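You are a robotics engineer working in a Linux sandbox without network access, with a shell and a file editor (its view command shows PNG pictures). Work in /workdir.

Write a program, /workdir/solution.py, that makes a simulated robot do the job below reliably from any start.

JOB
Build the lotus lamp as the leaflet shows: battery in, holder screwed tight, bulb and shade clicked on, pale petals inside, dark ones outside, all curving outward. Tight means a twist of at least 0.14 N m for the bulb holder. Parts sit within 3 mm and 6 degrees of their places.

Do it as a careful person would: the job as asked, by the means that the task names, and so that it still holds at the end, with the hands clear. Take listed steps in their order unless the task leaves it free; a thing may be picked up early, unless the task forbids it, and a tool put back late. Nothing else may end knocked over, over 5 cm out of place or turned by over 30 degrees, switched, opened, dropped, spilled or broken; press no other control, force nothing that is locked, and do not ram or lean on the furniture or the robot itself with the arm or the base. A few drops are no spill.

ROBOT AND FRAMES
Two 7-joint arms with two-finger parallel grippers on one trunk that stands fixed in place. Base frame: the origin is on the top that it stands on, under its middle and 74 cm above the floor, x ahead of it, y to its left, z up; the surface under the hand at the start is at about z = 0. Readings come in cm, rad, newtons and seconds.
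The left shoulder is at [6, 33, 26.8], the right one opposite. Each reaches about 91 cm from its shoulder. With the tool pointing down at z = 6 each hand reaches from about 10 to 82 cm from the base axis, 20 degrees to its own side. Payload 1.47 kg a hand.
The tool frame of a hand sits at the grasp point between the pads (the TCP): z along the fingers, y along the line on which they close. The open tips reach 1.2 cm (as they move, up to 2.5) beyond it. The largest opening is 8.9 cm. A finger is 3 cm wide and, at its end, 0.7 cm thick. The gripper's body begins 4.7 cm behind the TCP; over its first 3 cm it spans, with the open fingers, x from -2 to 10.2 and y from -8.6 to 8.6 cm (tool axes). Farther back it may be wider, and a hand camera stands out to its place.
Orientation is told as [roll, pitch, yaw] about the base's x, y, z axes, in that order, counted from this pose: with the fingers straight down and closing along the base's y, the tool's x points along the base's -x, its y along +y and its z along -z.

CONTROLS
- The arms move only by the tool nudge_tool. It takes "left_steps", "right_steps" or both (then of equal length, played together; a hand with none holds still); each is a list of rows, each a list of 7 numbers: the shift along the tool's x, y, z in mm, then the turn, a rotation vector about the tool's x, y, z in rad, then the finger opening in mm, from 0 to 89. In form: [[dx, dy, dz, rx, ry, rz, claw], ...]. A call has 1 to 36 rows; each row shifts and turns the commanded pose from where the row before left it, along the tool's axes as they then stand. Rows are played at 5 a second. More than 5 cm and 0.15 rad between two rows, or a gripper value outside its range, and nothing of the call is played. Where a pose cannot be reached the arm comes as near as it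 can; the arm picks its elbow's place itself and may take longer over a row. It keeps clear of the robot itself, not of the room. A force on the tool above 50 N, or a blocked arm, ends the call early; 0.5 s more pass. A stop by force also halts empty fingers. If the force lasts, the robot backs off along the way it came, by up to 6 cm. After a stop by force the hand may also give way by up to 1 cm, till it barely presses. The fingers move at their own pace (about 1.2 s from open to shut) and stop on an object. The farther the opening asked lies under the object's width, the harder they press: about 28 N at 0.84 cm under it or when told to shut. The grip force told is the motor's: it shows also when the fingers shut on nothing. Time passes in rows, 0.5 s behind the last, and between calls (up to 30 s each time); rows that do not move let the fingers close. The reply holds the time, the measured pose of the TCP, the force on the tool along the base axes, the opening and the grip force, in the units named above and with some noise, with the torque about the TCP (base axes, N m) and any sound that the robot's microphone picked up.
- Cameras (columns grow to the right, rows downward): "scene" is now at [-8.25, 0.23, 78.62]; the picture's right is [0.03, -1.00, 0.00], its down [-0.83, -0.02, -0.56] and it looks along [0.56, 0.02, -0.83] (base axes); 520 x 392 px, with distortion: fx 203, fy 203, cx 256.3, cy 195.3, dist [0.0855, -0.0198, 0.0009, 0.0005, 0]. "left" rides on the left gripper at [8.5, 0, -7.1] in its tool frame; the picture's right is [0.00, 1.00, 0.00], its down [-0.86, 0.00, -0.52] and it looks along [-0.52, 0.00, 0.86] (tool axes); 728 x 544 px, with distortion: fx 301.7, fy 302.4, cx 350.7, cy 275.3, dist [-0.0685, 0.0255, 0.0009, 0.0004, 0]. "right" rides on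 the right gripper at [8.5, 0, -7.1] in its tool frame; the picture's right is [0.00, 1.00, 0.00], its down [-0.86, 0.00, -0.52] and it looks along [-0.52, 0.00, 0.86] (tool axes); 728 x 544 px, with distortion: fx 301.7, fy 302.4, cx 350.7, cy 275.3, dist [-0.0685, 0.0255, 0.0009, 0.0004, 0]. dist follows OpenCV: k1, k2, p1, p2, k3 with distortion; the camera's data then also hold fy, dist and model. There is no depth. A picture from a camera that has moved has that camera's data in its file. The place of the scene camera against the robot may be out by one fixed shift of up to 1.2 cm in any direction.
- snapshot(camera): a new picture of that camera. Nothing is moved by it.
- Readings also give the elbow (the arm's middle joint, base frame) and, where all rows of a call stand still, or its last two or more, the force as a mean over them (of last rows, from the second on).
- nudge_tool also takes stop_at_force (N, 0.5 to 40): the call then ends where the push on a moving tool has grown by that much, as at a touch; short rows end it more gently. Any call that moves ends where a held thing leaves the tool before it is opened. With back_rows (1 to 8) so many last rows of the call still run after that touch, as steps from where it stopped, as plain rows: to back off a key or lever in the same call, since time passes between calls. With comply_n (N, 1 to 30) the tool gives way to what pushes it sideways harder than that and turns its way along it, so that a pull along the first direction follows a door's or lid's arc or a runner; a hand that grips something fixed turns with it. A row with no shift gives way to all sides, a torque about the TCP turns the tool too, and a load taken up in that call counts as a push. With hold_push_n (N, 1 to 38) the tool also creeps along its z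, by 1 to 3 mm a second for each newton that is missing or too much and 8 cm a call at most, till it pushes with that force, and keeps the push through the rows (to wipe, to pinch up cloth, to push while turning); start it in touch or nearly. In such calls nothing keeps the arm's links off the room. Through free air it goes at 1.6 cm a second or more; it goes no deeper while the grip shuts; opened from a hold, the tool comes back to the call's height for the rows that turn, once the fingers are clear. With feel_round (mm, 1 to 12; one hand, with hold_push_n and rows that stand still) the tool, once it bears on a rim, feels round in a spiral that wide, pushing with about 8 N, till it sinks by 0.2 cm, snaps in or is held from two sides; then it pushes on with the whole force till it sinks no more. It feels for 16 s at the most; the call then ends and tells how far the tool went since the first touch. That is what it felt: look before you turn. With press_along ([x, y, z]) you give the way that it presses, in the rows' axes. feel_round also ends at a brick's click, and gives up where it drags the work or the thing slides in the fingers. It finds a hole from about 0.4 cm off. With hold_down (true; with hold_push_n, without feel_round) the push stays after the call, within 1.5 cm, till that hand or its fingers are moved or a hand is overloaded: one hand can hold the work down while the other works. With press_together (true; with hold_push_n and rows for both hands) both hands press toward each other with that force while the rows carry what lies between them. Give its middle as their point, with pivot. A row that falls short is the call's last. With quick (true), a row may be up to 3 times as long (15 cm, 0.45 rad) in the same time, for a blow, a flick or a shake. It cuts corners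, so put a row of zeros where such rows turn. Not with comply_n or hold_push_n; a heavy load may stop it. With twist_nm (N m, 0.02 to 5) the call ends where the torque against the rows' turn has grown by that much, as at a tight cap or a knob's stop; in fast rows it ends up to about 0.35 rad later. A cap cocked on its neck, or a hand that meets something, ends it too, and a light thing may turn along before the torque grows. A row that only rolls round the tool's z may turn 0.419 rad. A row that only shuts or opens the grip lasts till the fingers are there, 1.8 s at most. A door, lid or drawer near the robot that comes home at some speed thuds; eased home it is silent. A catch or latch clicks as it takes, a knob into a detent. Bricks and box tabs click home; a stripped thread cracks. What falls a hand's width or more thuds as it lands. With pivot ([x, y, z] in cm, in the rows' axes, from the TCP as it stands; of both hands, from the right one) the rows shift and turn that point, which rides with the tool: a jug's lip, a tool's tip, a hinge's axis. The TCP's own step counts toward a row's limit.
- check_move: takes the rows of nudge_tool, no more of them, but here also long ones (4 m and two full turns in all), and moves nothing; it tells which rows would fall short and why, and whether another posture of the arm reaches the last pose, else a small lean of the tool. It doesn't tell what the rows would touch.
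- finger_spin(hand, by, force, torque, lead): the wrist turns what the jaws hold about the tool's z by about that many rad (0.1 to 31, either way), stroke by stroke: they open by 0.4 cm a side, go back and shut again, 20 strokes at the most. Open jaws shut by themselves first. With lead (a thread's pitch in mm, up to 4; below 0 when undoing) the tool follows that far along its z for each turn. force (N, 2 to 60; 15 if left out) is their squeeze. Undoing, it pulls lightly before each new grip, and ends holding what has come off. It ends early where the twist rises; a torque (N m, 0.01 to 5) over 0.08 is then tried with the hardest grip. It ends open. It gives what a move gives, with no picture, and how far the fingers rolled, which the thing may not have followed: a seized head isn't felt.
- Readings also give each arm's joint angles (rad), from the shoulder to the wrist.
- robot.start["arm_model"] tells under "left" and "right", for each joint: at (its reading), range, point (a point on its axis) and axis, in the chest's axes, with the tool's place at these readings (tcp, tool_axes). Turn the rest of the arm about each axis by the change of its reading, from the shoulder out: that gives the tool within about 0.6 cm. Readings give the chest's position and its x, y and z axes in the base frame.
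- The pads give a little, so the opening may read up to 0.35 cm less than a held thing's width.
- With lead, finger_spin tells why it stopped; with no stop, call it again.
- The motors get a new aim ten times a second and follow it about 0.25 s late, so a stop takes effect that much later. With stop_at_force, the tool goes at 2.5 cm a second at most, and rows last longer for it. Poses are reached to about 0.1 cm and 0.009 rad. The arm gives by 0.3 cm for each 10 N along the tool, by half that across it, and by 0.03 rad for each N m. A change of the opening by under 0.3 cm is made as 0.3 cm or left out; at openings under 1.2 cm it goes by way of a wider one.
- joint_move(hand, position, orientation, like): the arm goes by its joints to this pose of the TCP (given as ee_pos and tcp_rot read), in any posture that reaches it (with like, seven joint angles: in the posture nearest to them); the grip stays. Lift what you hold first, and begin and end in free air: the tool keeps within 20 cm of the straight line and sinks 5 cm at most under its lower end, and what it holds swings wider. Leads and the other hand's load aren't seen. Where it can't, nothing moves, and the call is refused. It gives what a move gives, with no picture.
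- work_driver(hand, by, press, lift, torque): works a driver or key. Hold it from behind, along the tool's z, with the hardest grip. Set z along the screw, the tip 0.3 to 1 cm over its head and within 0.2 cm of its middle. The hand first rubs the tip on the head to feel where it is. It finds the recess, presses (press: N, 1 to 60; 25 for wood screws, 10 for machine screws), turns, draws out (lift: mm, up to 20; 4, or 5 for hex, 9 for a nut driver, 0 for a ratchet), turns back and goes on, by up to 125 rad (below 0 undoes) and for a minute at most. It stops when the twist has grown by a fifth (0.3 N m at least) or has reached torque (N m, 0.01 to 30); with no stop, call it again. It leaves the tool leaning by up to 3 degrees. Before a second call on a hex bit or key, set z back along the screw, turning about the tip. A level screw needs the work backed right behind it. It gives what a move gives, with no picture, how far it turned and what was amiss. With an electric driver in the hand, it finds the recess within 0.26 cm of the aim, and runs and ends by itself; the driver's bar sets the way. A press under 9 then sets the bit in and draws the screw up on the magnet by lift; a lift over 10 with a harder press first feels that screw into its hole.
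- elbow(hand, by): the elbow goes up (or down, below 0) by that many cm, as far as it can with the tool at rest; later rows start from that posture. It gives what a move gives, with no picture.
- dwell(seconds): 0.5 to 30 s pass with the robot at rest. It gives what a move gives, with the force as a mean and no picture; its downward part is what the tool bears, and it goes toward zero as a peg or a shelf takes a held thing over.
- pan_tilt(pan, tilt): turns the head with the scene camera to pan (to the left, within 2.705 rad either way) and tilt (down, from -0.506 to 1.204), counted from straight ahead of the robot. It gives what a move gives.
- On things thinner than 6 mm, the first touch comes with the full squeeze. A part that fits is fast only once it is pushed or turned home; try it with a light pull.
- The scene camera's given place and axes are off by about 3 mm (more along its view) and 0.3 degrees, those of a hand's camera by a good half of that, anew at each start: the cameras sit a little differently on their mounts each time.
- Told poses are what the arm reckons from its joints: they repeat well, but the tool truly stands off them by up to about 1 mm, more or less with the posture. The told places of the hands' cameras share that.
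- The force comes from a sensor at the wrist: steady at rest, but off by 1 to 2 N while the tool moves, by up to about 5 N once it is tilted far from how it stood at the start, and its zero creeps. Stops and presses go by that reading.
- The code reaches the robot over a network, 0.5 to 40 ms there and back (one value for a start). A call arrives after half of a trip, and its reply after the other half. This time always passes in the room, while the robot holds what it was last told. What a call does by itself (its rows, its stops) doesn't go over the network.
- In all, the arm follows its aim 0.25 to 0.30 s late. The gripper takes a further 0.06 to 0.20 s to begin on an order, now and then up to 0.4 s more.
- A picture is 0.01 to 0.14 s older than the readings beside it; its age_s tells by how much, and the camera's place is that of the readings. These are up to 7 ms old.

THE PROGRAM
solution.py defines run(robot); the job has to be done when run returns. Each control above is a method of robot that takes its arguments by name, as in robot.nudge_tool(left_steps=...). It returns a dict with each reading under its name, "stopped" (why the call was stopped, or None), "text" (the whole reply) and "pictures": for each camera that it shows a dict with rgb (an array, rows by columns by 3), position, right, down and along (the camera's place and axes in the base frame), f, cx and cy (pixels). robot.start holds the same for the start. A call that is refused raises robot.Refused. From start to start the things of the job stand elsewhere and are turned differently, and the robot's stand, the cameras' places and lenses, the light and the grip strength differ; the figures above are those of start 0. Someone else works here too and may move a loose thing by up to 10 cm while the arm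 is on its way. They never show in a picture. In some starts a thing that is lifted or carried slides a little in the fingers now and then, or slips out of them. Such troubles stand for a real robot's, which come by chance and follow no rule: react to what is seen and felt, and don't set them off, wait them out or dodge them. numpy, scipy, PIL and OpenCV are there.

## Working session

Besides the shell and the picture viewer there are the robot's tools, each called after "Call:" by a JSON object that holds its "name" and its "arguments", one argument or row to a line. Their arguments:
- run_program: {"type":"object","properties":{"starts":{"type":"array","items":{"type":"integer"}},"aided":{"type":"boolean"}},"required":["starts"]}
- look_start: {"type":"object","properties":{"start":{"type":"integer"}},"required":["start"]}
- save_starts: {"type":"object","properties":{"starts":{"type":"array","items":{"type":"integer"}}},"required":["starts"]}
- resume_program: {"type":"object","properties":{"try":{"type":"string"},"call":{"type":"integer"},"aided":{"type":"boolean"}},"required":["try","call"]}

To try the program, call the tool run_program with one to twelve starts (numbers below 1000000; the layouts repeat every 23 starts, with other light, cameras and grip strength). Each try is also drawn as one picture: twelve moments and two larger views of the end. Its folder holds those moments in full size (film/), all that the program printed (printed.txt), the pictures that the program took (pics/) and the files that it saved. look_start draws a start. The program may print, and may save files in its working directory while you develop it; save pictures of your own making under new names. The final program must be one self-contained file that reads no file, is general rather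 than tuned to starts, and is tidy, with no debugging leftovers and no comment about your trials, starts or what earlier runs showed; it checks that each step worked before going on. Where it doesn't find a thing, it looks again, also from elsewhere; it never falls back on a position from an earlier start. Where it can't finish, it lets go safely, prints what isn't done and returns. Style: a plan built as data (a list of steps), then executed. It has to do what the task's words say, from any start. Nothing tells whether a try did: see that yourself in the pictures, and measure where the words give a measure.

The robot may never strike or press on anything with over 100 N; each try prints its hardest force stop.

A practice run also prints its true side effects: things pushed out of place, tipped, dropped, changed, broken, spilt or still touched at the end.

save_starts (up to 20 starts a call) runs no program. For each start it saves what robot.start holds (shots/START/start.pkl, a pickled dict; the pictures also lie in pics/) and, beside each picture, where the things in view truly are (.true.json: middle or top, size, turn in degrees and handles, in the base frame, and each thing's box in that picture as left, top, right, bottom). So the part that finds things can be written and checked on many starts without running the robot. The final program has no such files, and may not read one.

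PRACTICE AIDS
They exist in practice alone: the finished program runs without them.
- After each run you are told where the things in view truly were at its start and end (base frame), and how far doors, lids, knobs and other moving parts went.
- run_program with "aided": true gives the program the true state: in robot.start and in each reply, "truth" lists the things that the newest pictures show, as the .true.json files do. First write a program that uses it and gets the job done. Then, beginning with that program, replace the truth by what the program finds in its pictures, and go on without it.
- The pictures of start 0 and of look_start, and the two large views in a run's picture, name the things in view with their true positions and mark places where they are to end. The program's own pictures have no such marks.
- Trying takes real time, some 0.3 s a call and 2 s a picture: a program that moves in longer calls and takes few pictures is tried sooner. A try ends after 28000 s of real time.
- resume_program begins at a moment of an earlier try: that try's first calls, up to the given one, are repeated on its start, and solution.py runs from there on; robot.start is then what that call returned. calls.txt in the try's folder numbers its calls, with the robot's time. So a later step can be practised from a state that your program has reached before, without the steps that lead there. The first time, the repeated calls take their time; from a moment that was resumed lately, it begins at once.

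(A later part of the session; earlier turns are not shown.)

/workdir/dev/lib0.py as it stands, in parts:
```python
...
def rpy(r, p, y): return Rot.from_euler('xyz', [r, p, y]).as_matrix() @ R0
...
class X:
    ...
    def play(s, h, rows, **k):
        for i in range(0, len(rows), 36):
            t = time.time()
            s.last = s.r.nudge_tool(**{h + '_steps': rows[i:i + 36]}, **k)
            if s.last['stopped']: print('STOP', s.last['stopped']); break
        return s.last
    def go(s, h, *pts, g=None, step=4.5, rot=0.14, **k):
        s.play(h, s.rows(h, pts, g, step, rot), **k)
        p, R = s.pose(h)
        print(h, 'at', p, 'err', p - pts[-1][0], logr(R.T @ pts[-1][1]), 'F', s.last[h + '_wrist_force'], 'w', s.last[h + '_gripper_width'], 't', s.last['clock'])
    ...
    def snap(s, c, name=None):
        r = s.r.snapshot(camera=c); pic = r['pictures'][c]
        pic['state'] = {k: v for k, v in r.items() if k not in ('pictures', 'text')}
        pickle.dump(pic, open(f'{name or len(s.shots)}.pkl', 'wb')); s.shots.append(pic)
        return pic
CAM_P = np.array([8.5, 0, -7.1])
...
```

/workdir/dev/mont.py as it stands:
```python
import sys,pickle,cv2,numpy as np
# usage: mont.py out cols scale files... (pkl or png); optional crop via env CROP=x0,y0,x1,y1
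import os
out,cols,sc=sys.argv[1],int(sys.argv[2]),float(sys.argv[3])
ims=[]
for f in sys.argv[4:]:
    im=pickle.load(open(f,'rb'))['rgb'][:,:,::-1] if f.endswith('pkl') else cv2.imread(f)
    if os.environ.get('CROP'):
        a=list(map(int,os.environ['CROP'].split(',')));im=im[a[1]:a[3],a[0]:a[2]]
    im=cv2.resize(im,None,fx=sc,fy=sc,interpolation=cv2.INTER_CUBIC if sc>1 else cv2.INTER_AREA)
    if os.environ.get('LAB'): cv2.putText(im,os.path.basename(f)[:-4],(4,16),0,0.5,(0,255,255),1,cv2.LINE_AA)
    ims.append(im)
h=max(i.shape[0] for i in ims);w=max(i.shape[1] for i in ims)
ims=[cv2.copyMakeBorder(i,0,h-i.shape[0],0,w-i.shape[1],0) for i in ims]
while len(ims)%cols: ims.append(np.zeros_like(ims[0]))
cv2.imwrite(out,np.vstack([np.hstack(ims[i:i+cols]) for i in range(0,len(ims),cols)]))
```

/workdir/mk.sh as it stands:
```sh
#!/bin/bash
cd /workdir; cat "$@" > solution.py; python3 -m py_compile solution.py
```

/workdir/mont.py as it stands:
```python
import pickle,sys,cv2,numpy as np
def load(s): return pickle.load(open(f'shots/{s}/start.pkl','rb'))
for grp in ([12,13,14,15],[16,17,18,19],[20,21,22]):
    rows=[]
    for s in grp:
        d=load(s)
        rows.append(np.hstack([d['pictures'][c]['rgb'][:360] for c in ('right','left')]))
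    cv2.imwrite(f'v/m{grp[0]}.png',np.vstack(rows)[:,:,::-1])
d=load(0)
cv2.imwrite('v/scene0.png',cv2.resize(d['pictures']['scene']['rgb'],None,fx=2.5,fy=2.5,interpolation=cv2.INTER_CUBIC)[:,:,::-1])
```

Call:
{"name": "run_program", "arguments": {
  "starts": [0]
}}

```text
start 0: the program ran to its end; ended at 61 s after 53 calls; force stops 0; side effects: none; picture: runs/005_start0/film.png
truly, at the start (base frame, cm): battery pack middle [35.7, -37.6, 2.6], turned -76.0 degrees; pale lamp petal middle [56.4, -41.6, 1.2], turned 150.0 degrees; pale lamp petal middle [35.7, -19.8, 2.3], turned 24.0 degrees; pale lamp petal middle [48.1, -40.0, 1.3], turned 19.0 degrees; pale lamp petal middle [61.4, 6.6, 1.4], turned -147.0 degrees; pale lamp petal middle [60.9, -4.6, 1.4], turned -157.0 degrees; pale lamp petal middle [61.7, -19.1, 1.4], turned -15.0 degrees; pale lamp petal middle [51.2, -14.3, 2.2], turned -178.0 degrees; pale lamp petal middle [39.1, -25.9, 1.4], turned 10.0 degrees; dark lamp petal middle [51.2, 7.5, 2.8], turned 165.0 degrees; dark lamp petal middle [49.1, 22.7, 3.1], turned 54.0 degrees; dark lamp petal middle [52.4, 30.2, 3.2], turned 177.0 degrees; dark lamp petal middle [38.1, 20.0, 2.6], turned -15.0 degrees; dark lamp petal middle [41.9, 25.0, 7.1], turned 90.0 degrees; dark lamp petal middle [37.6, 41.6, 1.0], turned 47.0 degrees; dark lamp petal middle [32.1, 31.2, 1.8], turned 13.0 degrees
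truly, at the end (base frame, cm): battery pack middle [35.7, -37.6, 2.6], turned -76.0 degrees; pale lamp petal middle [56.5, -41.6, 1.2], turned 150.0 degrees; pale lamp petal middle [35.7, -19.8, 2.3], turned 24.0 degrees; pale lamp petal middle [48.1, -40.0, 1.3], turned 19.0 degrees; pale lamp petal middle [61.5, 6.6, 1.4], turned -147.0 degrees; pale lamp petal middle [60.9, -4.6, 1.4], turned -157.0 degrees; pale lamp petal middle [61.7, -19.1, 1.4], turned -15.0 degrees; pale lamp petal middle [51.2, -14.3, 2.2], turned -178.0 degrees; pale lamp petal middle [39.2, -25.9, 1.4], turned 10.0 degrees; dark lamp petal middle [51.3, 7.5, 2.8], turned 165.0 degrees; dark lamp petal middle [49.1, 22.7, 3.1], turned 54.0 degrees; dark lamp petal middle [52.4, 30.2, 3.2], turned 177.0 degrees; dark lamp petal middle [38.1, 20.0, 2.6], turned -15.0 degrees; dark lamp petal middle [41.9, 25.0, 7.1], turned 90.0 degrees; dark lamp petal middle [37.6, 41.6, 1.0], turned 47.0 degrees; dark lamp petal middle [32.1, 31.2, 1.8], turned 13.0 degrees
 0.004] F [-0.1, 0.2, -0.1] w 8.89 t 17.1
left at [46.93 -7.13 11.18] err [-0.064  0.031 -0.078] [-0.002  0.001  0.001] F [0.1, 0.2, 0.0] w 8.89 t 18.4
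left at [49.48  0.05 11.05] err [ 0.021  0.054 -0.002] [0.002 0.004 0.   ] F [-0.2, 0.1, 0.0] w 8.89 t 21.4
left at [54.08 -0.05 10.92] err [-0.435 -0.038  0.029] [-0.003 -0.036  0.006] F [-0.2, 0.5, -0.8] w 8.89 t 22.7
left at [50.15 25.04 31.83] err [ 0.15  0.04 -0.17] [ 0.007  0.007 -0.005] F [-0.6, -0.2, 0.2] w 8.89 t 25.0
left at [49.56 25.09 15.12] err [0.045 0.102 0.229] [-0.002 -0.003  0.004] F [-0.1, 0.1, -0.2] w 8.89 t 27.5
left at [47.07 19.4  14.79] err [ 0.063  0.004 -0.101] [0.001 0.001 0.002] F [-0.3, 0.1, -0.3] w 8.89 t 30.4
left at [41.97 17.46 14.84] err [-0.024 -0.025 -0.051] [-0.001 -0.004 -0.002] F [-0.1, 0.3, -0.1] w 8.89 t 32.2
left at [49.96 24.96 32.11] err [-0.04 -0.04  0.11] [ 0.002  0.002 -0.001] F [0.0, 0.1, -0.1] w 8.89 t 35.2
left at [61.96 13.26  7.64] err [-1.155  1.26   2.101] [0.001 0.044 0.002] F [-0.1, 0.0, -0.2] w 8.89 t 37.8
left at [60.79 12.02  6.88] err [ 0.008  0.02  -0.014] [0.003 0.002 0.   ] F [-0.1, 0.2, 0.0] w 8.89 t 39.2
left at [64.94 23.97  8.35] err [-0.672 -1.03  -0.188] [-0.007  0.053  0.001] F [-0.1, 0.2, 0.2] w 8.89 t 40.9
left at [62.23 24.94  9.61] err [-0.02  -0.06   0.003] [-0.002  0.004 -0.002] F [-0.2, 0.3, 0.1] w 8.89 t 42.6
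left at [50.14 24.96 32.07] err [ 0.14 -0.04  0.07] [ 0.003 -0.004 -0.002] F [-0.2, 0.1, 0.1] w 8.89 t 44.4
right at [ 39.33 -37.59   6.45] err [ 0.015  0.01  -0.089] [ 0.002 -0.001 -0.   ] F [0.1, -0.2, -0.4] w 8.89 t 46.3
right at [ 34.16 -37.57   8.68] err [-0.006  0.03   0.085] [-0.    -0.002  0.005] F [-0.4, 0.1, -0.2] w 8.89 t 48.3
right at [ 49.99 -35.09  25.05] err [-0.01 -0.09  0.05] [-0.002  0.     0.   ] F [0.2, -0.4, 0.4] w 8.89 t 50.2
right at [ 64.78 -34.98   9.2 ] err [-0.832  0.02   0.662] [ 0.004  0.027 -0.003] F [0.4, -0.5, -0.6] w 8.89 t 52.3
right at [ 59.59 -35.     9.26] err [-0.068  0.     0.077] [ 0.004 -0.     0.004] F [-0.5, 0.1, 0.6] w 8.89 t 54.5
right at [ 55.07 -24.9   24.9 ] err [ 0.07  0.1  -0.1 ] [-0.003 -0.002  0.   ] F [0.2, -0.2, 0.0] w 8.89 t 56.3
right at [ 64.29 -19.78   7.13] err [-1.025 -0.68   2.091] [-0.001  0.055 -0.003] F [-0.2, -0.2, -0.6] w 8.89 t 58.2
right at [ 60.74 -19.13   7.22] err [ 0.008 -0.03  -0.   ] [ 0.005  0.004 -0.002] F [-0.3, -0.1, 0.3] w 8.89 t 60.1
right at [ 55.07 -19.09   8.05] err [-0.044  0.01   0.029] [ 0.001 -0.003 -0.002] F [0.0, 0.5, 0.8] w 8.89 t 61.4
```

```bash
cd /workdir; R=runs/005_start0; CROP=100,0,640,400 python3 dev/mont.py v/a.png 2 1.2 $R/leaf{0,1,2,3}.pkl;  CROP=120,60,600,440 LAB=1 python3 dev/mont.py v/b.png 3 1 $R/base{0,2,4}.pkl $R/stand{0,1,2}.pkl;  CROP=220,150,500,400 LAB=1 python3 dev/mont.py v/c.png 4 1.3 $R/{bulb0,bulb1,shade0,shade1,bat0,bat1,hold0,hold1,pale0,pale1,pale2}.pkl
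```

```text
(no output)
```

View /workdir/v/a.png

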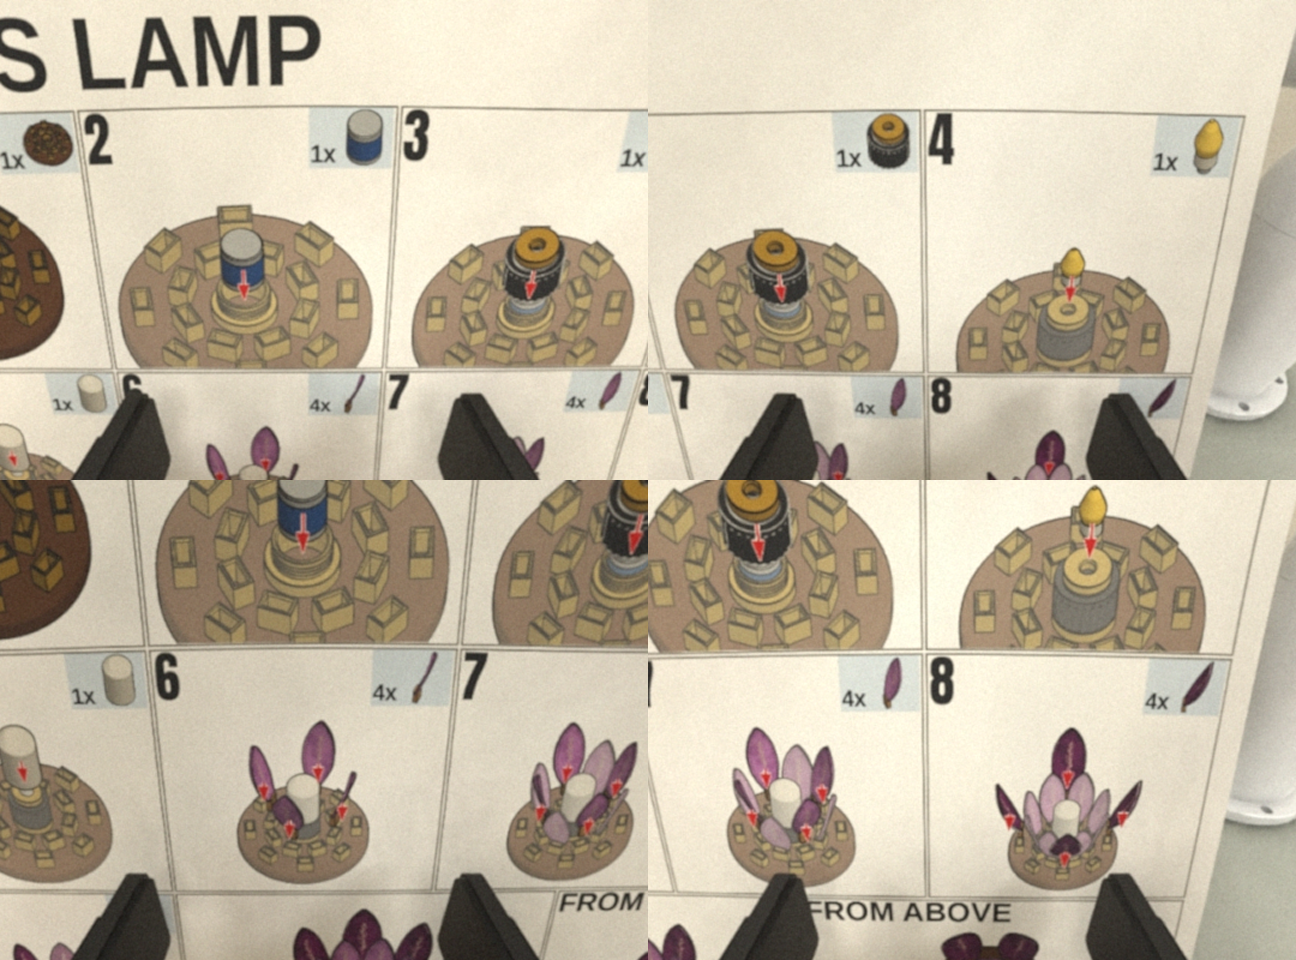

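View /workdir/v/b.png

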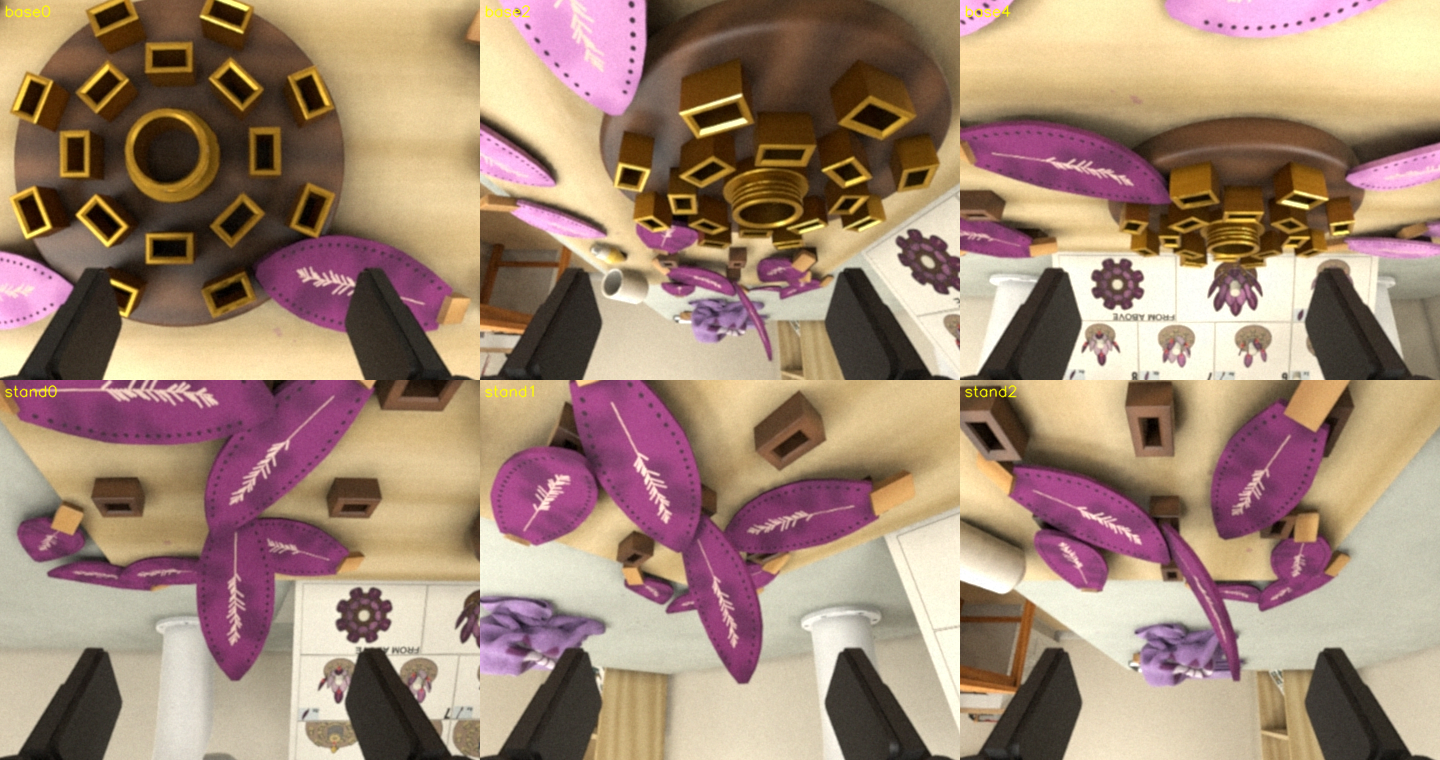

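View /workdir/v/c.png

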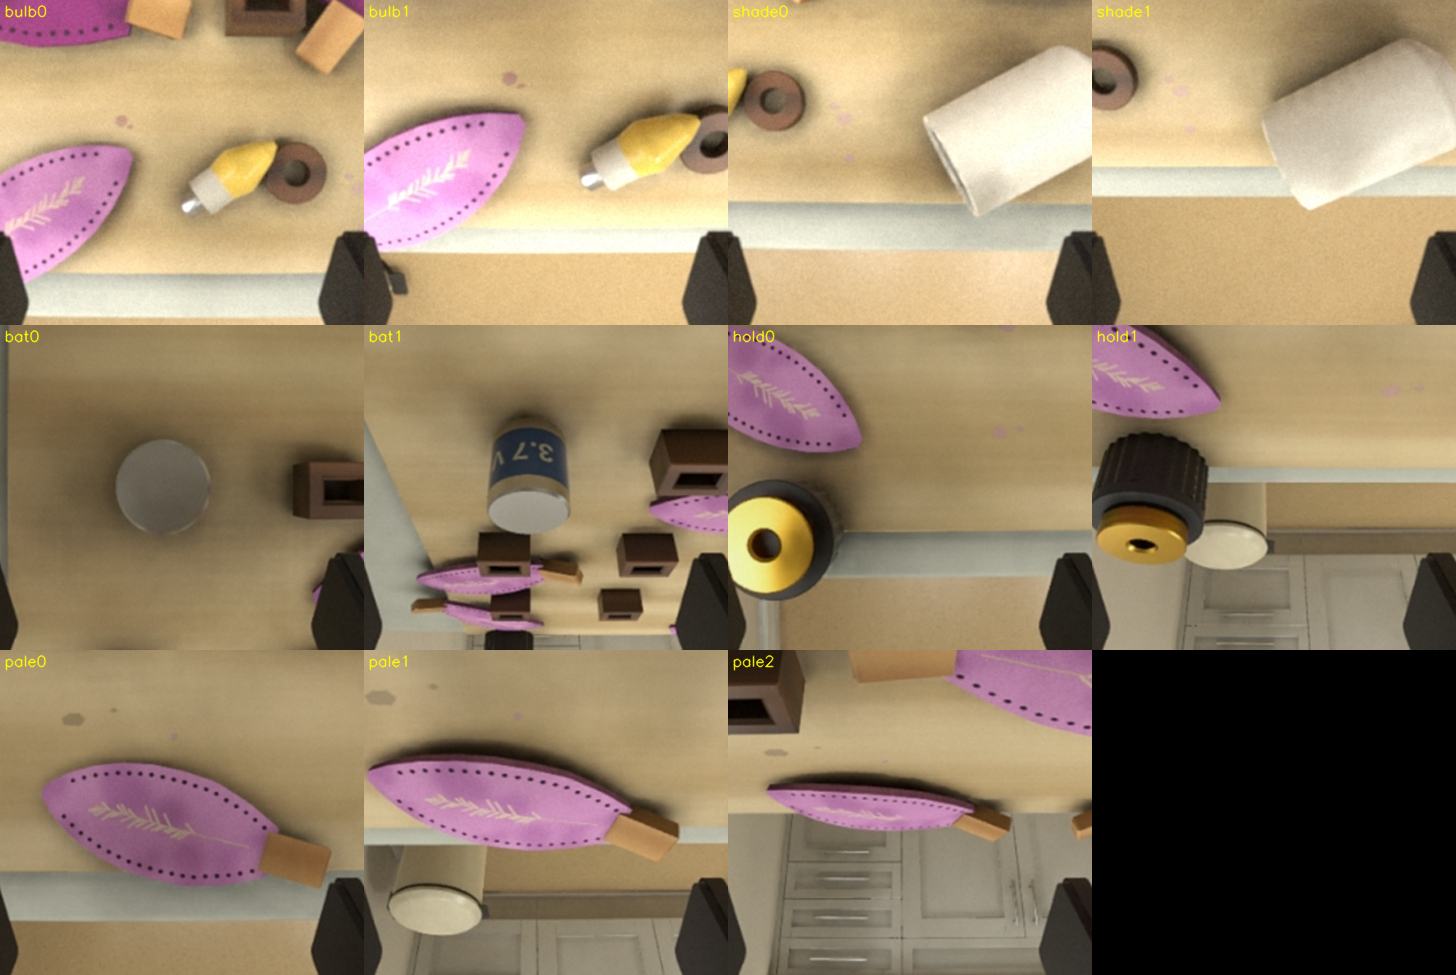

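```bash
cd /workdir; R=runs/005_start0; CROP=180,70,460,290 python3 dev/mont.py v/a.png 2 2.6 $R/base{0,1,2,3}.pkl
cat > dev/e3.py <<'E'
def run(robot):
    x = X(robot)
    print('begin', time.time())
    def cam(c, pitch, yaw=0.0):
        R = rpy(0, pitch, yaw); return np.array(c) - R @ CAM_P, R
    x.go('left', ([40, 30, 30], rpy(0, 0, 0)))
    k = 0
    for h, s in (('right', -1), ('left', 1)):
        for cx, ys, pitch in ((36, (40, 22, 4), 0.3), (52, (4, 22, 40), 0.2)):
            for y in ys:
                x.go(h, cam([cx, s * y, 31], pitch), step=4.9)
                x.play(h, [[0, 0, 0, 0, 0, 0, 89]])
                x.snap(h, f's{k}'); k += 1
    print('end', time.time())
E
./mk.sh dev/lib0.py dev/e3.py
```

```text
(no output)
```

View /workdir/v/a.png

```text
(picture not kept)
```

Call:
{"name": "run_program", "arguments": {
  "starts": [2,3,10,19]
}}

```text
start 2: the program ran to its end; ended at 33 s after 37 calls; force stops 0; side effects: none; picture: runs/006_start2/film.png
truly, at the start (base frame, cm): battery pack middle [63.0, -26.2, 2.6], turned 26.0 degrees; pale lamp petal middle [28.4, -28.5, 1.1], turned 163.0 degrees; pale lamp petal middle [58.8, -43.6, 1.3], turned 109.0 degrees; pale lamp petal middle [63.3, -20.3, 1.1], turned 35.0 degrees; pale lamp petal middle [52.3, -32.7, 3.1], turned 172.0 degrees; pale lamp petal middle [52.7, -43.0, 1.9], turned 91.0 degrees; pale lamp petal middle [49.3, -36.0, 1.9], turned 93.0 degrees; pale lamp petal middle [32.2, -16.6, 1.4], turned -141.0 degrees; pale lamp petal middle [36.6, -38.7, 1.4], turned -178.0 degrees; dark lamp petal middle [60.3, 11.9, 4.5], turned 12.0 degrees; dark lamp petal middle [55.5, 42.2, 1.0], turned 23.0 degrees; dark lamp petal middle [41.3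, 35.9, 2.3], turned 157.0 degrees; dark lamp petal middle [35.3, 11.5, 1.6], turned 81.0 degrees; dark lamp petal middle [35.0, 28.2, 2.9], turned -10.0 degrees; dark lamp petal middle [37.0, 31.1, 1.6], turned -98.0 degrees; dark lamp petal middle [33.7, 17.0, 7.1], turned 90.0 degrees
truly, at the end (base frame, cm): battery pack middle [63.0, -26.2, 2.6], turned 26.0 degrees; pale lamp petal middle [28.4, -28.5, 1.1], turned 163.0 degrees; pale lamp petal middle [58.8, -43.6, 1.3], turned 109.0 degrees; pale lamp petal middle [63.3, -20.3, 1.1], turned 35.0 degrees; pale lamp petal middle [52.3, -32.7, 3.1], turned 172.0 degrees; pale lamp petal middle [52.7, -43.0, 1.9], turned 91.0 degrees; pale lamp petal middle [49.3, -36.0, 1.9], turned 93.0 degrees; pale lamp petal middle [32.2, -16.6, 1.4], turned -141.0 degrees; pale lamp petal middle [36.6, -38.7, 1.4], turned -178.0 degrees; dark lamp petal middle [60.3, 11.9, 4.5], turned 12.0 degrees; dark lamp petal middle [55.5, 42.2, 1.0], turned 23.0 degrees; dark lamp petal middle [41.3, 35.9, 2.3], turned 157.0 degrees; dark lamp petal middle [35.3, 11.5, 1.6], turned 81.0 degrees; dark lamp petal middle [35.0, 28.2, 2.9], turned -10.0 degrees; dark lamp petal middle [37.0, 31.1, 1.6], turned -98.0 degrees; dark lamp petal middle [33.7, 17.0, 7.1], turned 90.0 degrees
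begin 1798272512.1428063
left at [39.93 30.06 29.98] err [-0.07  0.06 -0.02] [-0.004  0.002 -0.   ] F [0.0, -0.1, -0.3] w 8.88 t 2.0
right at [ 42.02 -40.02  21.74] err [-0.002 -0.02   0.035] [ 0.001 -0.     0.004] F [-0.1, 0.1, 0.1] w 8.88 t 3.2
right at [ 42.01 -21.95  21.67] err [-0.012  0.05  -0.035] [-0.006 -0.    -0.002] F [0.4, -0.4, -0.3] w 8.88 t 5.4
right at [42.13 -3.99 21.72] err [0.108 0.01  0.015] [-0.004 -0.004 -0.005] F [0.4, 0.2, -0.2] w 8.88 t 7.6
right at [58.91 -3.95 22.28] err [-0.01   0.05  -0.073] [ 0.004 -0.003  0.004] F [-0.4, -0.2, -1.1] w 8.88 t 9.9
right at [ 58.95 -22.09  22.41] err [ 0.03  -0.09   0.057] [-0.002 -0.001 -0.002] F [0.3, 0.0, 0.1] w 8.88 t 12.2
right at [ 58.92 -39.97  22.38] err [-0.     0.03   0.027] [-0.     0.001  0.002] F [0.2, 0.3, 0.1] w 8.88 t 14.4
left at [42.08 40.09 21.78] err [0.058 0.09  0.075] [ 0.001 -0.006  0.002] F [-0.1, 0.0, -0.2] w 8.88 t 16.4
left at [42.01 22.01 21.7 ] err [-0.012  0.01  -0.005] [-0.002  0.003 -0.   ] F [-0.3, -0.1, -0.5] w 8.88 t 19.4
left at [41.99  4.09 21.77] err [-0.032  0.09   0.065] [-0.001  0.002 -0.002] F [-0.4, -0.1, -0.5] w 8.88 t 23.2
left at [58.89  4.03 22.34] err [-0.03   0.03  -0.013] [ 0.002 -0.009  0.003] F [-0.3, -0.3, -0.4] w 8.88 t 26.2
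left at [58.94 21.89 22.41] err [ 0.02  -0.11   0.057] [ 0.005  0.001 -0.003] F [-0.7, -0.6, -0.8] w 8.88 t 28.4
left at [58.98 39.9  22.22] err [ 0.06  -0.1   -0.133] [-0.002  0.001 -0.002] F [-0.4, -0.2, -0.4] w 8.88 t 31.4
end 1798272578.771024

start 3: the program ran to its end; ended at 35 s after 37 calls; force stops 0; side effects: lotus leaflet is still touched; picture: runs/006_start3/film.png
truly, at the start (base frame, cm): battery pack middle [40.9, -12.5, 2.6], turned 70.0 degrees; pale lamp petal middle [35.8, -20.1, 3.1], turned -170.0 degrees; pale lamp petal middle [36.9, -41.1, 1.1], turned 18.0 degrees; pale lamp petal middle [61.1, -21.0, 1.2], turned -98.0 degrees; pale lamp petal middle [56.8, -4.5, 1.4], turned -75.0 degrees; pale lamp petal middle [56.6, -37.1, 1.2], turned -150.0 degrees; pale lamp petal middle [42.4, -35.6, 2.9], turned 138.0 degrees; pale lamp petal middle [61.3, -28.5, 1.2], turned 127.0 degrees; pale lamp petal middle [50.0, -27.3, 2.6], turned 109.0 degrees; dark lamp petal middle [45.6, 16.6, 1.6], turned -51.0 degrees; dark lamp petal middle [62.6, 32.4, 1.6], turned -174.0 degrees; dark lamp petal middle [38.8, 22.5, 2.4], turned -174.0 degrees; dark lamp petal middle [42.5, 24.5, 3.0], turned 110.0 degrees; dark lamp petal middle [32.4, 41.3, 1.6], turned 4.0 degrees; dark lamp petal middle [39.3, 36.0, 1.6], turned 171.0 degrees; dark lamp petal middle [33.1, 18.5, 2.3], turned 12.0 degrees
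truly, at the end (base frame, cm): battery pack middle [40.9, -12.5, 2.6], turned 70.0 degrees; pale lamp petal middle [35.8, -20.1, 3.1], turned -170.0 degrees; pale lamp petal middle [36.9, -41.1, 1.1], turned 18.0 degrees; pale lamp petal middle [61.1, -21.0, 1.2], turned -98.0 degrees; pale lamp petal middle [56.8, -4.5, 1.4], turned -75.0 degrees; pale lamp petal middle [56.6, -37.1, 1.2], turned -150.0 degrees; pale lamp petal middle [42.4, -35.6, 2.9], turned 138.0 degrees; pale lamp petal middle [61.3, -28.5, 1.2], turned 127.0 degrees; pale lamp petal middle [50.0, -27.3, 2.6], turned 109.0 degrees; dark lamp petal middle [45.6, 16.6, 1.6], turned -51.0 degrees; dark lamp petal middle [62.7, 32.4, 1.6], turned -174.0 degrees; dark lamp petal middle [38.8, 22.5, 2.4], turned -174.0 degrees; dark lamp petal middle [42.6, 24.5, 3.0], turned 110.0 degrees; dark lamp petal middle [32.4, 41.3, 1.6], turned 4.0 degrees; dark lamp petal middle [39.4, 36.0, 1.6], turned 171.0 degrees; dark lamp petal middle [33.1, 18.5, 2.3], turned 12.0 degrees
begin 1798272513.1283772
left at [40.01 30.01 29.92] err [ 0.01  0.01 -0.08] [-0.002  0.002 -0.   ] F [0.0, 0.0, 0.1] w 8.87 t 1.0
right at [ 42.05 -40.05  21.7 ] err [ 0.028 -0.05  -0.005] [ 0.001 -0.    -0.003] F [-0.2, 0.0, 0.2] w 8.87 t 2.7
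right at [ 42.06 -21.98  21.76] err [0.038 0.02  0.055] [ 0.001 -0.     0.002] F [-0.1, -0.2, -0.1] w 8.87 t 5.1
right at [41.93 -3.99 21.65] err [-0.092  0.01  -0.055] [-0.004 -0.002  0.002] F [0.1, -0.2, 0.4] w 8.87 t 7.2
right at [58.96 -4.04 22.31] err [ 0.04  -0.04  -0.043] [ 0.001 -0.001  0.005] F [-0.4, 0.1, -0.3] w 8.87 t 9.5
right at [ 58.85 -21.83  22.42] err [-0.07   0.17   0.067] [0. 0. 0.] F [-0.2, -0.1, 0.1] w 8.87 t 12.4
right at [ 58.86 -39.91  22.42] err [-0.06   0.09   0.067] [-0.002 -0.001 -0.004] F [-0.1, -0.1, 0.1] w 8.87 t 16.0
left at [42.06 40.01 21.76] err [0.038 0.01  0.055] [-0.003 -0.002 -0.003] F [-0.4, 0.2, 0.5] w 8.87 t 18.8
left at [42.05 22.12 21.69] err [ 0.028  0.12  -0.015] [-0.006 -0.002  0.002] F [-0.1, 0.2, -0.2] w 8.87 t 21.6
left at [42.04  4.1  21.7 ] err [ 0.018  0.1   -0.005] [ 0.003 -0.002  0.002] F [-0.1, -0.1, -0.2] w 8.87 t 25.3
left at [59.    3.99 22.34] err [ 0.08  -0.01  -0.013] [-0.003 -0.002 -0.005] F [0.1, 0.0, 0.6] w 8.87 t 28.2
left at [58.85 21.83 22.38] err [-0.07  -0.17   0.027] [0.004 0.001 0.004] F [-0.2, 0.2, 0.1] w 8.87 t 31.1
left at [58.98 40.12 22.35] err [ 0.06   0.12  -0.003] [-0.     0.001  0.002] F [-0.3, 0.2, -0.5] w 8.87 t 34.1
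end 1798272584.9970598

start 10: the program ran to its end; ended at 34 s after 37 calls; force stops 0; side effects: lotus leaflet is still touched; picture: runs/006_start10/film.png
truly, at the start (base frame, cm): battery pack middle [55.9, -22.4, 2.6], turned 25.0 degrees; pale lamp petal middle [59.0, -8.1, 1.4], turned 63.0 degrees; pale lamp petal middle [37.9, -26.3, 2.4], turned -111.0 degrees; pale lamp petal middle [46.0, -37.6, 2.0], turned -173.0 degrees; pale lamp petal middle [61.4, -17.3, 1.3], turned 43.0 degrees; pale lamp petal middle [27.4, -25.3, 0.7], turned -177.0 degrees; pale lamp petal middle [62.2, -37.8, 1.1], turned -34.0 degrees; pale lamp petal middle [36.5, -12.7, 1.4], turned 122.0 degrees; pale lamp petal middle [35.2, -37.2, 1.4], turned -126.0 degrees; dark lamp petal middle [37.5, 46.5, 1.0], turned -45.0 degrees; dark lamp petal middle [61.3, 4.8, 1.5], turned 140.0 degrees; dark lamp petal middle [53.8, 30.3, 3.2], turned 125.0 degrees; dark lamp petal middle [49.3, 22.1, 3.1], turned 83.0 degrees; dark lamp petal middle [37.7, 23.6, 3.1], turned 105.0 degrees; dark lamp petal middle [47.1, 42.4, 1.6], turned -85.0 degrees; dark lamp petal middle [45.6, 14.4, 1.6], turned -107.0 degrees
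truly, at the end (base frame, cm): battery pack middle [55.9, -22.4, 2.6], turned 25.0 degrees; pale lamp petal middle [59.0, -8.1, 1.4], turned 63.0 degrees; pale lamp petal middle [37.9, -26.3, 2.4], turned -111.0 degrees; pale lamp petal middle [46.0, -37.6, 2.0], turned -173.0 degrees; pale lamp petal middle [61.4, -17.3, 1.3], turned 43.0 degrees; pale lamp petal middle [27.4, -25.3, 0.7], turned -177.0 degrees; pale lamp petal middle [62.2, -37.8, 1.1], turned -34.0 degrees; pale lamp petal middle [36.5, -12.7, 1.4], turned 122.0 degrees; pale lamp petal middle [35.2, -37.2, 1.4], turned -126.0 degrees; dark lamp petal middle [37.5, 46.5, 1.0], turned -45.0 degrees; dark lamp petal middle [61.3, 4.8, 1.5], turned 140.0 degrees; dark lamp petal middle [53.8, 30.3, 3.2], turned 125.0 degrees; dark lamp petal middle [49.3, 22.1, 3.1], turned 83.0 degrees; dark lamp petal middle [37.7, 23.6, 3.1], turned 105.0 degrees; dark lamp petal middle [47.1, 42.4, 1.6], turned -85.0 degrees; dark lamp petal middle [45.6, 14.4, 1.6], turned -107.0 degrees
begin 1798272511.9497397
left at [39.99 30.03 30.04] err [-0.01  0.03  0.04] [-0.002  0.     0.002] F [0.1, -0.1, 0.1] w 8.88 t 1.7
right at [ 42.01 -40.09  21.74] err [-0.012 -0.09   0.035] [-0.001 -0.004  0.002] F [0.3, -0.1, 0.1] w 8.88 t 2.9
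right at [ 42.01 -22.1   21.69] err [-0.012 -0.1   -0.015] [0.003 0.003 0.002] F [0.4, -0.6, 0.2] w 8.88 t 5.7
right at [42.09 -4.1  21.65] err [ 0.068 -0.1   -0.055] [ 0.001 -0.    -0.003] F [0.5, -0.1, 0.4] w 8.88 t 9.3
right at [58.94 -3.95 22.38] err [0.02  0.05  0.027] [ 0.003 -0.006  0.003] F [0.3, 0.0, 0.7] w 8.88 t 12.2
right at [ 58.95 -21.93  22.36] err [0.03  0.07  0.007] [0.    0.005 0.   ] F [0.4, -0.2, 0.1] w 8.88 t 15.1
right at [ 58.91 -40.    22.43] err [-0.01   0.     0.077] [ 0.003 -0.001  0.003] F [0.6, 0.4, 0.1] w 8.88 t 17.9
left at [42.05 40.08 21.7 ] err [ 0.028  0.08  -0.005] [-0.001 -0.    -0.005] F [0.0, 0.4, -0.2] w 8.88 t 19.8
left at [42.05 21.83 21.71] err [ 0.028 -0.17   0.005] [-0.001  0.002  0.002] F [-0.3, -0.1, -0.3] w 8.88 t 22.0
left at [42.13  4.11 21.75] err [0.108 0.11  0.045] [-0.001  0.002  0.004] F [0.0, 0.3, 0.0] w 8.88 t 24.9
left at [59.    3.98 22.27] err [ 0.08  -0.02  -0.083] [-0.001 -0.01  -0.004] F [-0.2, 0.2, 0.2] w 8.88 t 27.8
left at [58.89 21.99 22.39] err [-0.03  -0.01   0.037] [ 0.001  0.001 -0.003] F [0.5, 0.8, -0.2] w 8.88 t 29.9
left at [58.97 39.91 22.3 ] err [ 0.05  -0.09  -0.053] [0.004 0.001 0.002] F [-0.2, 0.2, 0.1] w 8.88 t 32.8
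end 1798272583.096467

start 19: the program ran to its end; ended at 38 s after 37 calls; force stops 0; side effects: none; picture: runs/006_start19/film.png
truly, at the start (base frame, cm): battery pack middle [34.1, -47.2, 1.5], turned -177.0 degrees; pale lamp petal middle [57.8, -42.7, 2.1], turned -116.0 degrees; pale lamp petal middle [38.8, -15.9, 2.2], turned 153.0 degrees; pale lamp petal middle [58.5, -10.2, 1.5], turned 106.0 degrees; pale lamp petal middle [42.0, -35.5, 2.2], turned 25.0 degrees; pale lamp petal middle [53.7, -36.0, 2.4], turned -47.0 degrees; pale lamp petal middle [47.8, -34.8, 2.2], turned -84.0 degrees; pale lamp petal middle [53.5, -26.3, 1.9], turned -98.0 degrees; pale lamp petal middle [63.2, -39.8, 1.0], turned -103.0 degrees; dark lamp petal middle [51.8, 8.3, 1.6], turned -156.0 degrees; dark lamp petal middle [35.3, 13.7, 2.5], turned 79.0 degrees; dark lamp petal middle [57.9, 37.1, 1.5], turned -112.0 degrees; dark lamp petal middle [59.1, -5.3, 2.1], turned -176.0 degrees; dark lamp petal middle [59.1, 15.7, 3.4], turned 172.0 degrees; dark lamp petal middle [40.5, 26.3, 2.3], turned 17.0 degrees; dark lamp petal middle [26.9, 29.6, 1.2], turned 11.0 degrees
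truly, at the end (base frame, cm): battery pack middle [34.1, -47.2, 1.5], turned -177.0 degrees; pale lamp petal middle [57.8, -42.7, 2.1], turned -116.0 degrees; pale lamp petal middle [38.8, -15.9, 2.2], turned 153.0 degrees; pale lamp petal middle [58.5, -10.2, 1.5], turned 106.0 degrees; pale lamp petal middle [42.0, -35.5, 2.2], turned 25.0 degrees; pale lamp petal middle [53.7, -36.0, 2.4], turned -47.0 degrees; pale lamp petal middle [47.8, -34.8, 2.2], turned -84.0 degrees; pale lamp petal middle [53.5, -26.3, 1.9], turned -98.0 degrees; pale lamp petal middle [63.2, -39.8, 1.0], turned -103.0 degrees; dark lamp petal middle [51.8, 8.3, 1.6], turned -156.0 degrees; dark lamp petal middle [35.3, 13.7, 2.5], turned 79.0 degrees; dark lamp petal middle [57.9, 37.1, 1.5], turned -112.0 degrees; dark lamp petal middle [59.1, -5.3, 2.1], turned -176.0 degrees; dark lamp petal middle [59.1, 15.7, 3.4], turned 172.0 degrees; dark lamp petal middle [40.5, 26.3, 2.3], turned 17.0 degrees; dark lamp petal middle [26.9, 29.6, 1.2], turned 11.0 degrees
begin 1798272511.2991893
left at [40.06 29.91 30.  ] err [ 0.06 -0.09  0.  ] [-0.003  0.002 -0.002] F [0.1, 0.2, 0.2] w 8.88 t 2.6
right at [ 42.03 -40.03  21.67] err [ 0.008 -0.03  -0.035] [ 0.001  0.    -0.002] F [0.2, 0.2, 0.3] w 8.88 t 4.1
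right at [ 42.06 -22.1   21.71] err [ 0.038 -0.1    0.005] [ 0.001  0.003 -0.002] F [-0.1, -0.2, 0.3] w 8.88 t 7.1
right at [42.   -4.13 21.72] err [-0.022 -0.13   0.015] [ 0.    -0.005  0.   ] F [0.0, -0.1, 0.0] w 8.88 t 10.9
right at [58.93 -3.99 22.27] err [ 0.01   0.01  -0.083] [ 0.002 -0.006 -0.   ] F [-0.3, 0.1, 0.1] w 8.88 t 13.9
right at [ 58.97 -21.89  22.37] err [0.05  0.11  0.017] [-0.001  0.003  0.003] F [-0.1, -0.1, 0.1] w 8.88 t 16.9
right at [ 58.86 -40.04  22.38] err [-0.06  -0.04   0.027] [0.004 0.003 0.   ] F [-0.1, -0.1, 0.4] w 8.88 t 19.9
left at [41.85 40.14 21.76] err [-0.172  0.14   0.055] [ 0.003 -0.002  0.007] F [0.4, -0.2, -0.1] w 8.88 t 22.8
left at [42.09 22.13 21.76] err [0.068 0.13  0.055] [ 0.003 -0.002 -0.001] F [0.1, -0.2, -0.1] w 8.88 t 25.8
left at [42.01  4.08 21.78] err [-0.012  0.08   0.075] [-0.007  0.002 -0.   ] F [0.1, 0.0, -0.1] w 8.88 t 29.7
left at [58.98  3.95 22.43] err [ 0.06  -0.05   0.077] [ 0.    -0.006 -0.002] F [0.2, -0.4, 0.2] w 8.88 t 32.6
left at [58.82 21.95 22.32] err [-0.1   -0.05  -0.033] [ 0.001 -0.001 -0.003] F [0.3, -0.3, 0.0] w 8.88 t 34.9
left at [58.91 40.13 22.29] err [-0.01   0.13  -0.063] [ 0.    -0.001  0.   ] F [0.3, 0.0, -0.2] w 8.88 t 37.2
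end 1798272582.8668506
```

```bash
cd /workdir; grep -h -E "^(begin|end)" runs/*/printed.txt
```

```text
begin 1798272511.9497397
end 1798272583.096467
begin 1798272511.2991893
end 1798272582.8668506
begin 1798272512.1428063
end 1798272578.771024
begin 1798272513.1283772
end 1798272584.9970598
```

View /workdir/runs/006_start3/film.png

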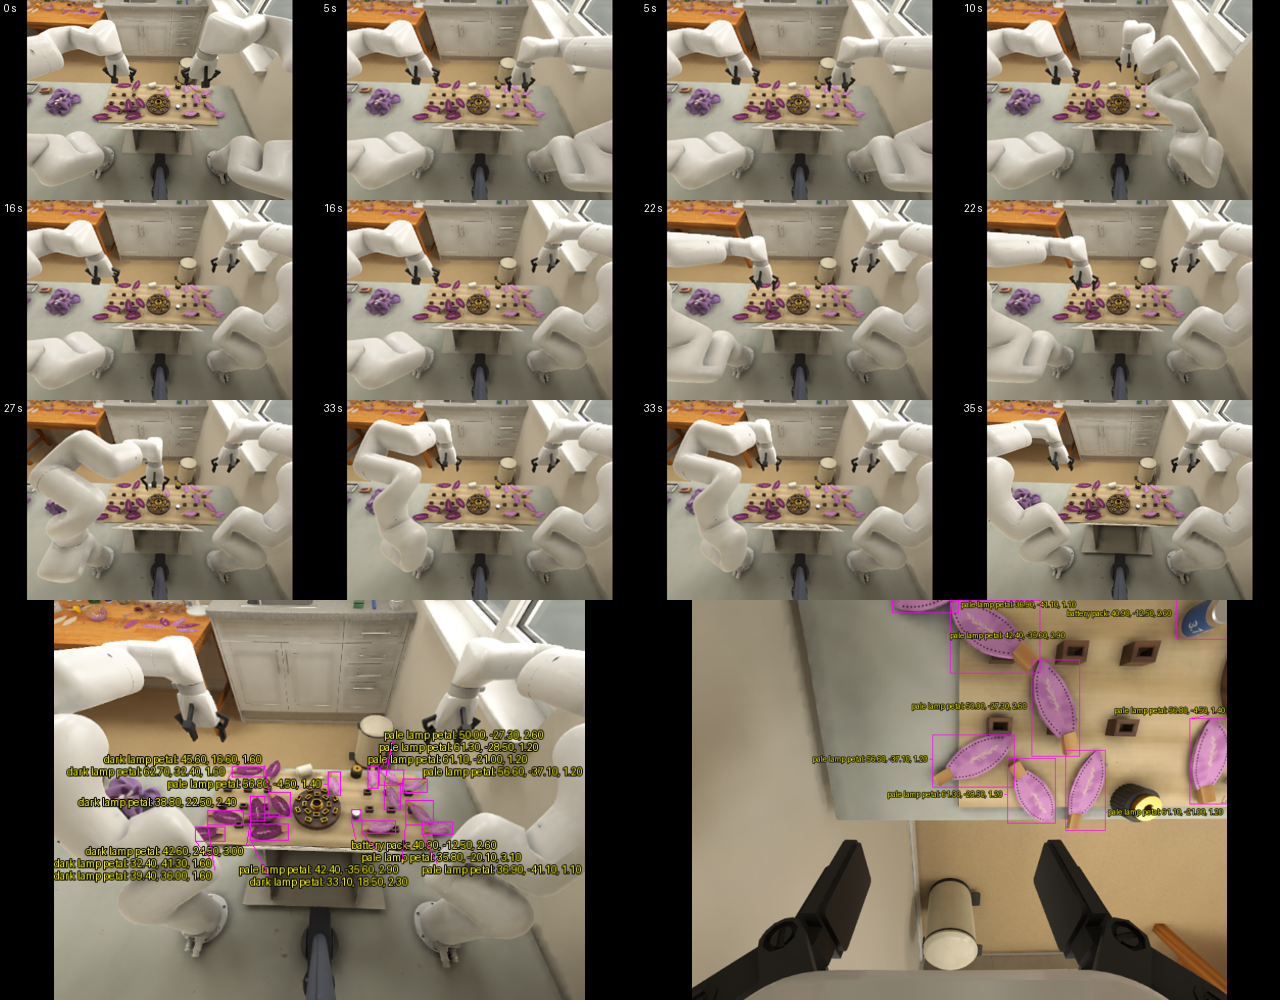

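```bash
cd /workdir; python3 - <<'E'
import pickle,numpy as np
for s in (3,10,2):
    print(s)
    for k in range(12):
        st=pickle.load(open(f'runs/006_start{s}/s{k}.pkl','rb'))['state']
        h='right' if k<6 else 'left'
        print(h,np.round(st[h+'_ee_pos']),st[h+'_joint angles'],st[h+'_elbow'])
for s in range(0,23,2):
    st=pickle.load(open(f'shots/{s}/start.pkl','rb'))
    print(s,st['left_joint angles'],st['right_joint angles'],st['chest position'],st['head pan, tilt'])
E
python3 dev/mont.py v/a.png 2 1.4 runs/006_start3/film/*1[01]* ; ls runs/006_start3/film
```

```text
3
00_0s.png
01_5s.png
02_5s.png
03_10s.png
04_16s.png
05_16s.png
06_22s.png
07_22s.png
08_27s.png
09_33s.png
10_33s.png
11_35s.pngTraceback (most recent call last):
  File "<stdin>", line 7, in <module>
KeyError: 'right_ee_pos'
```

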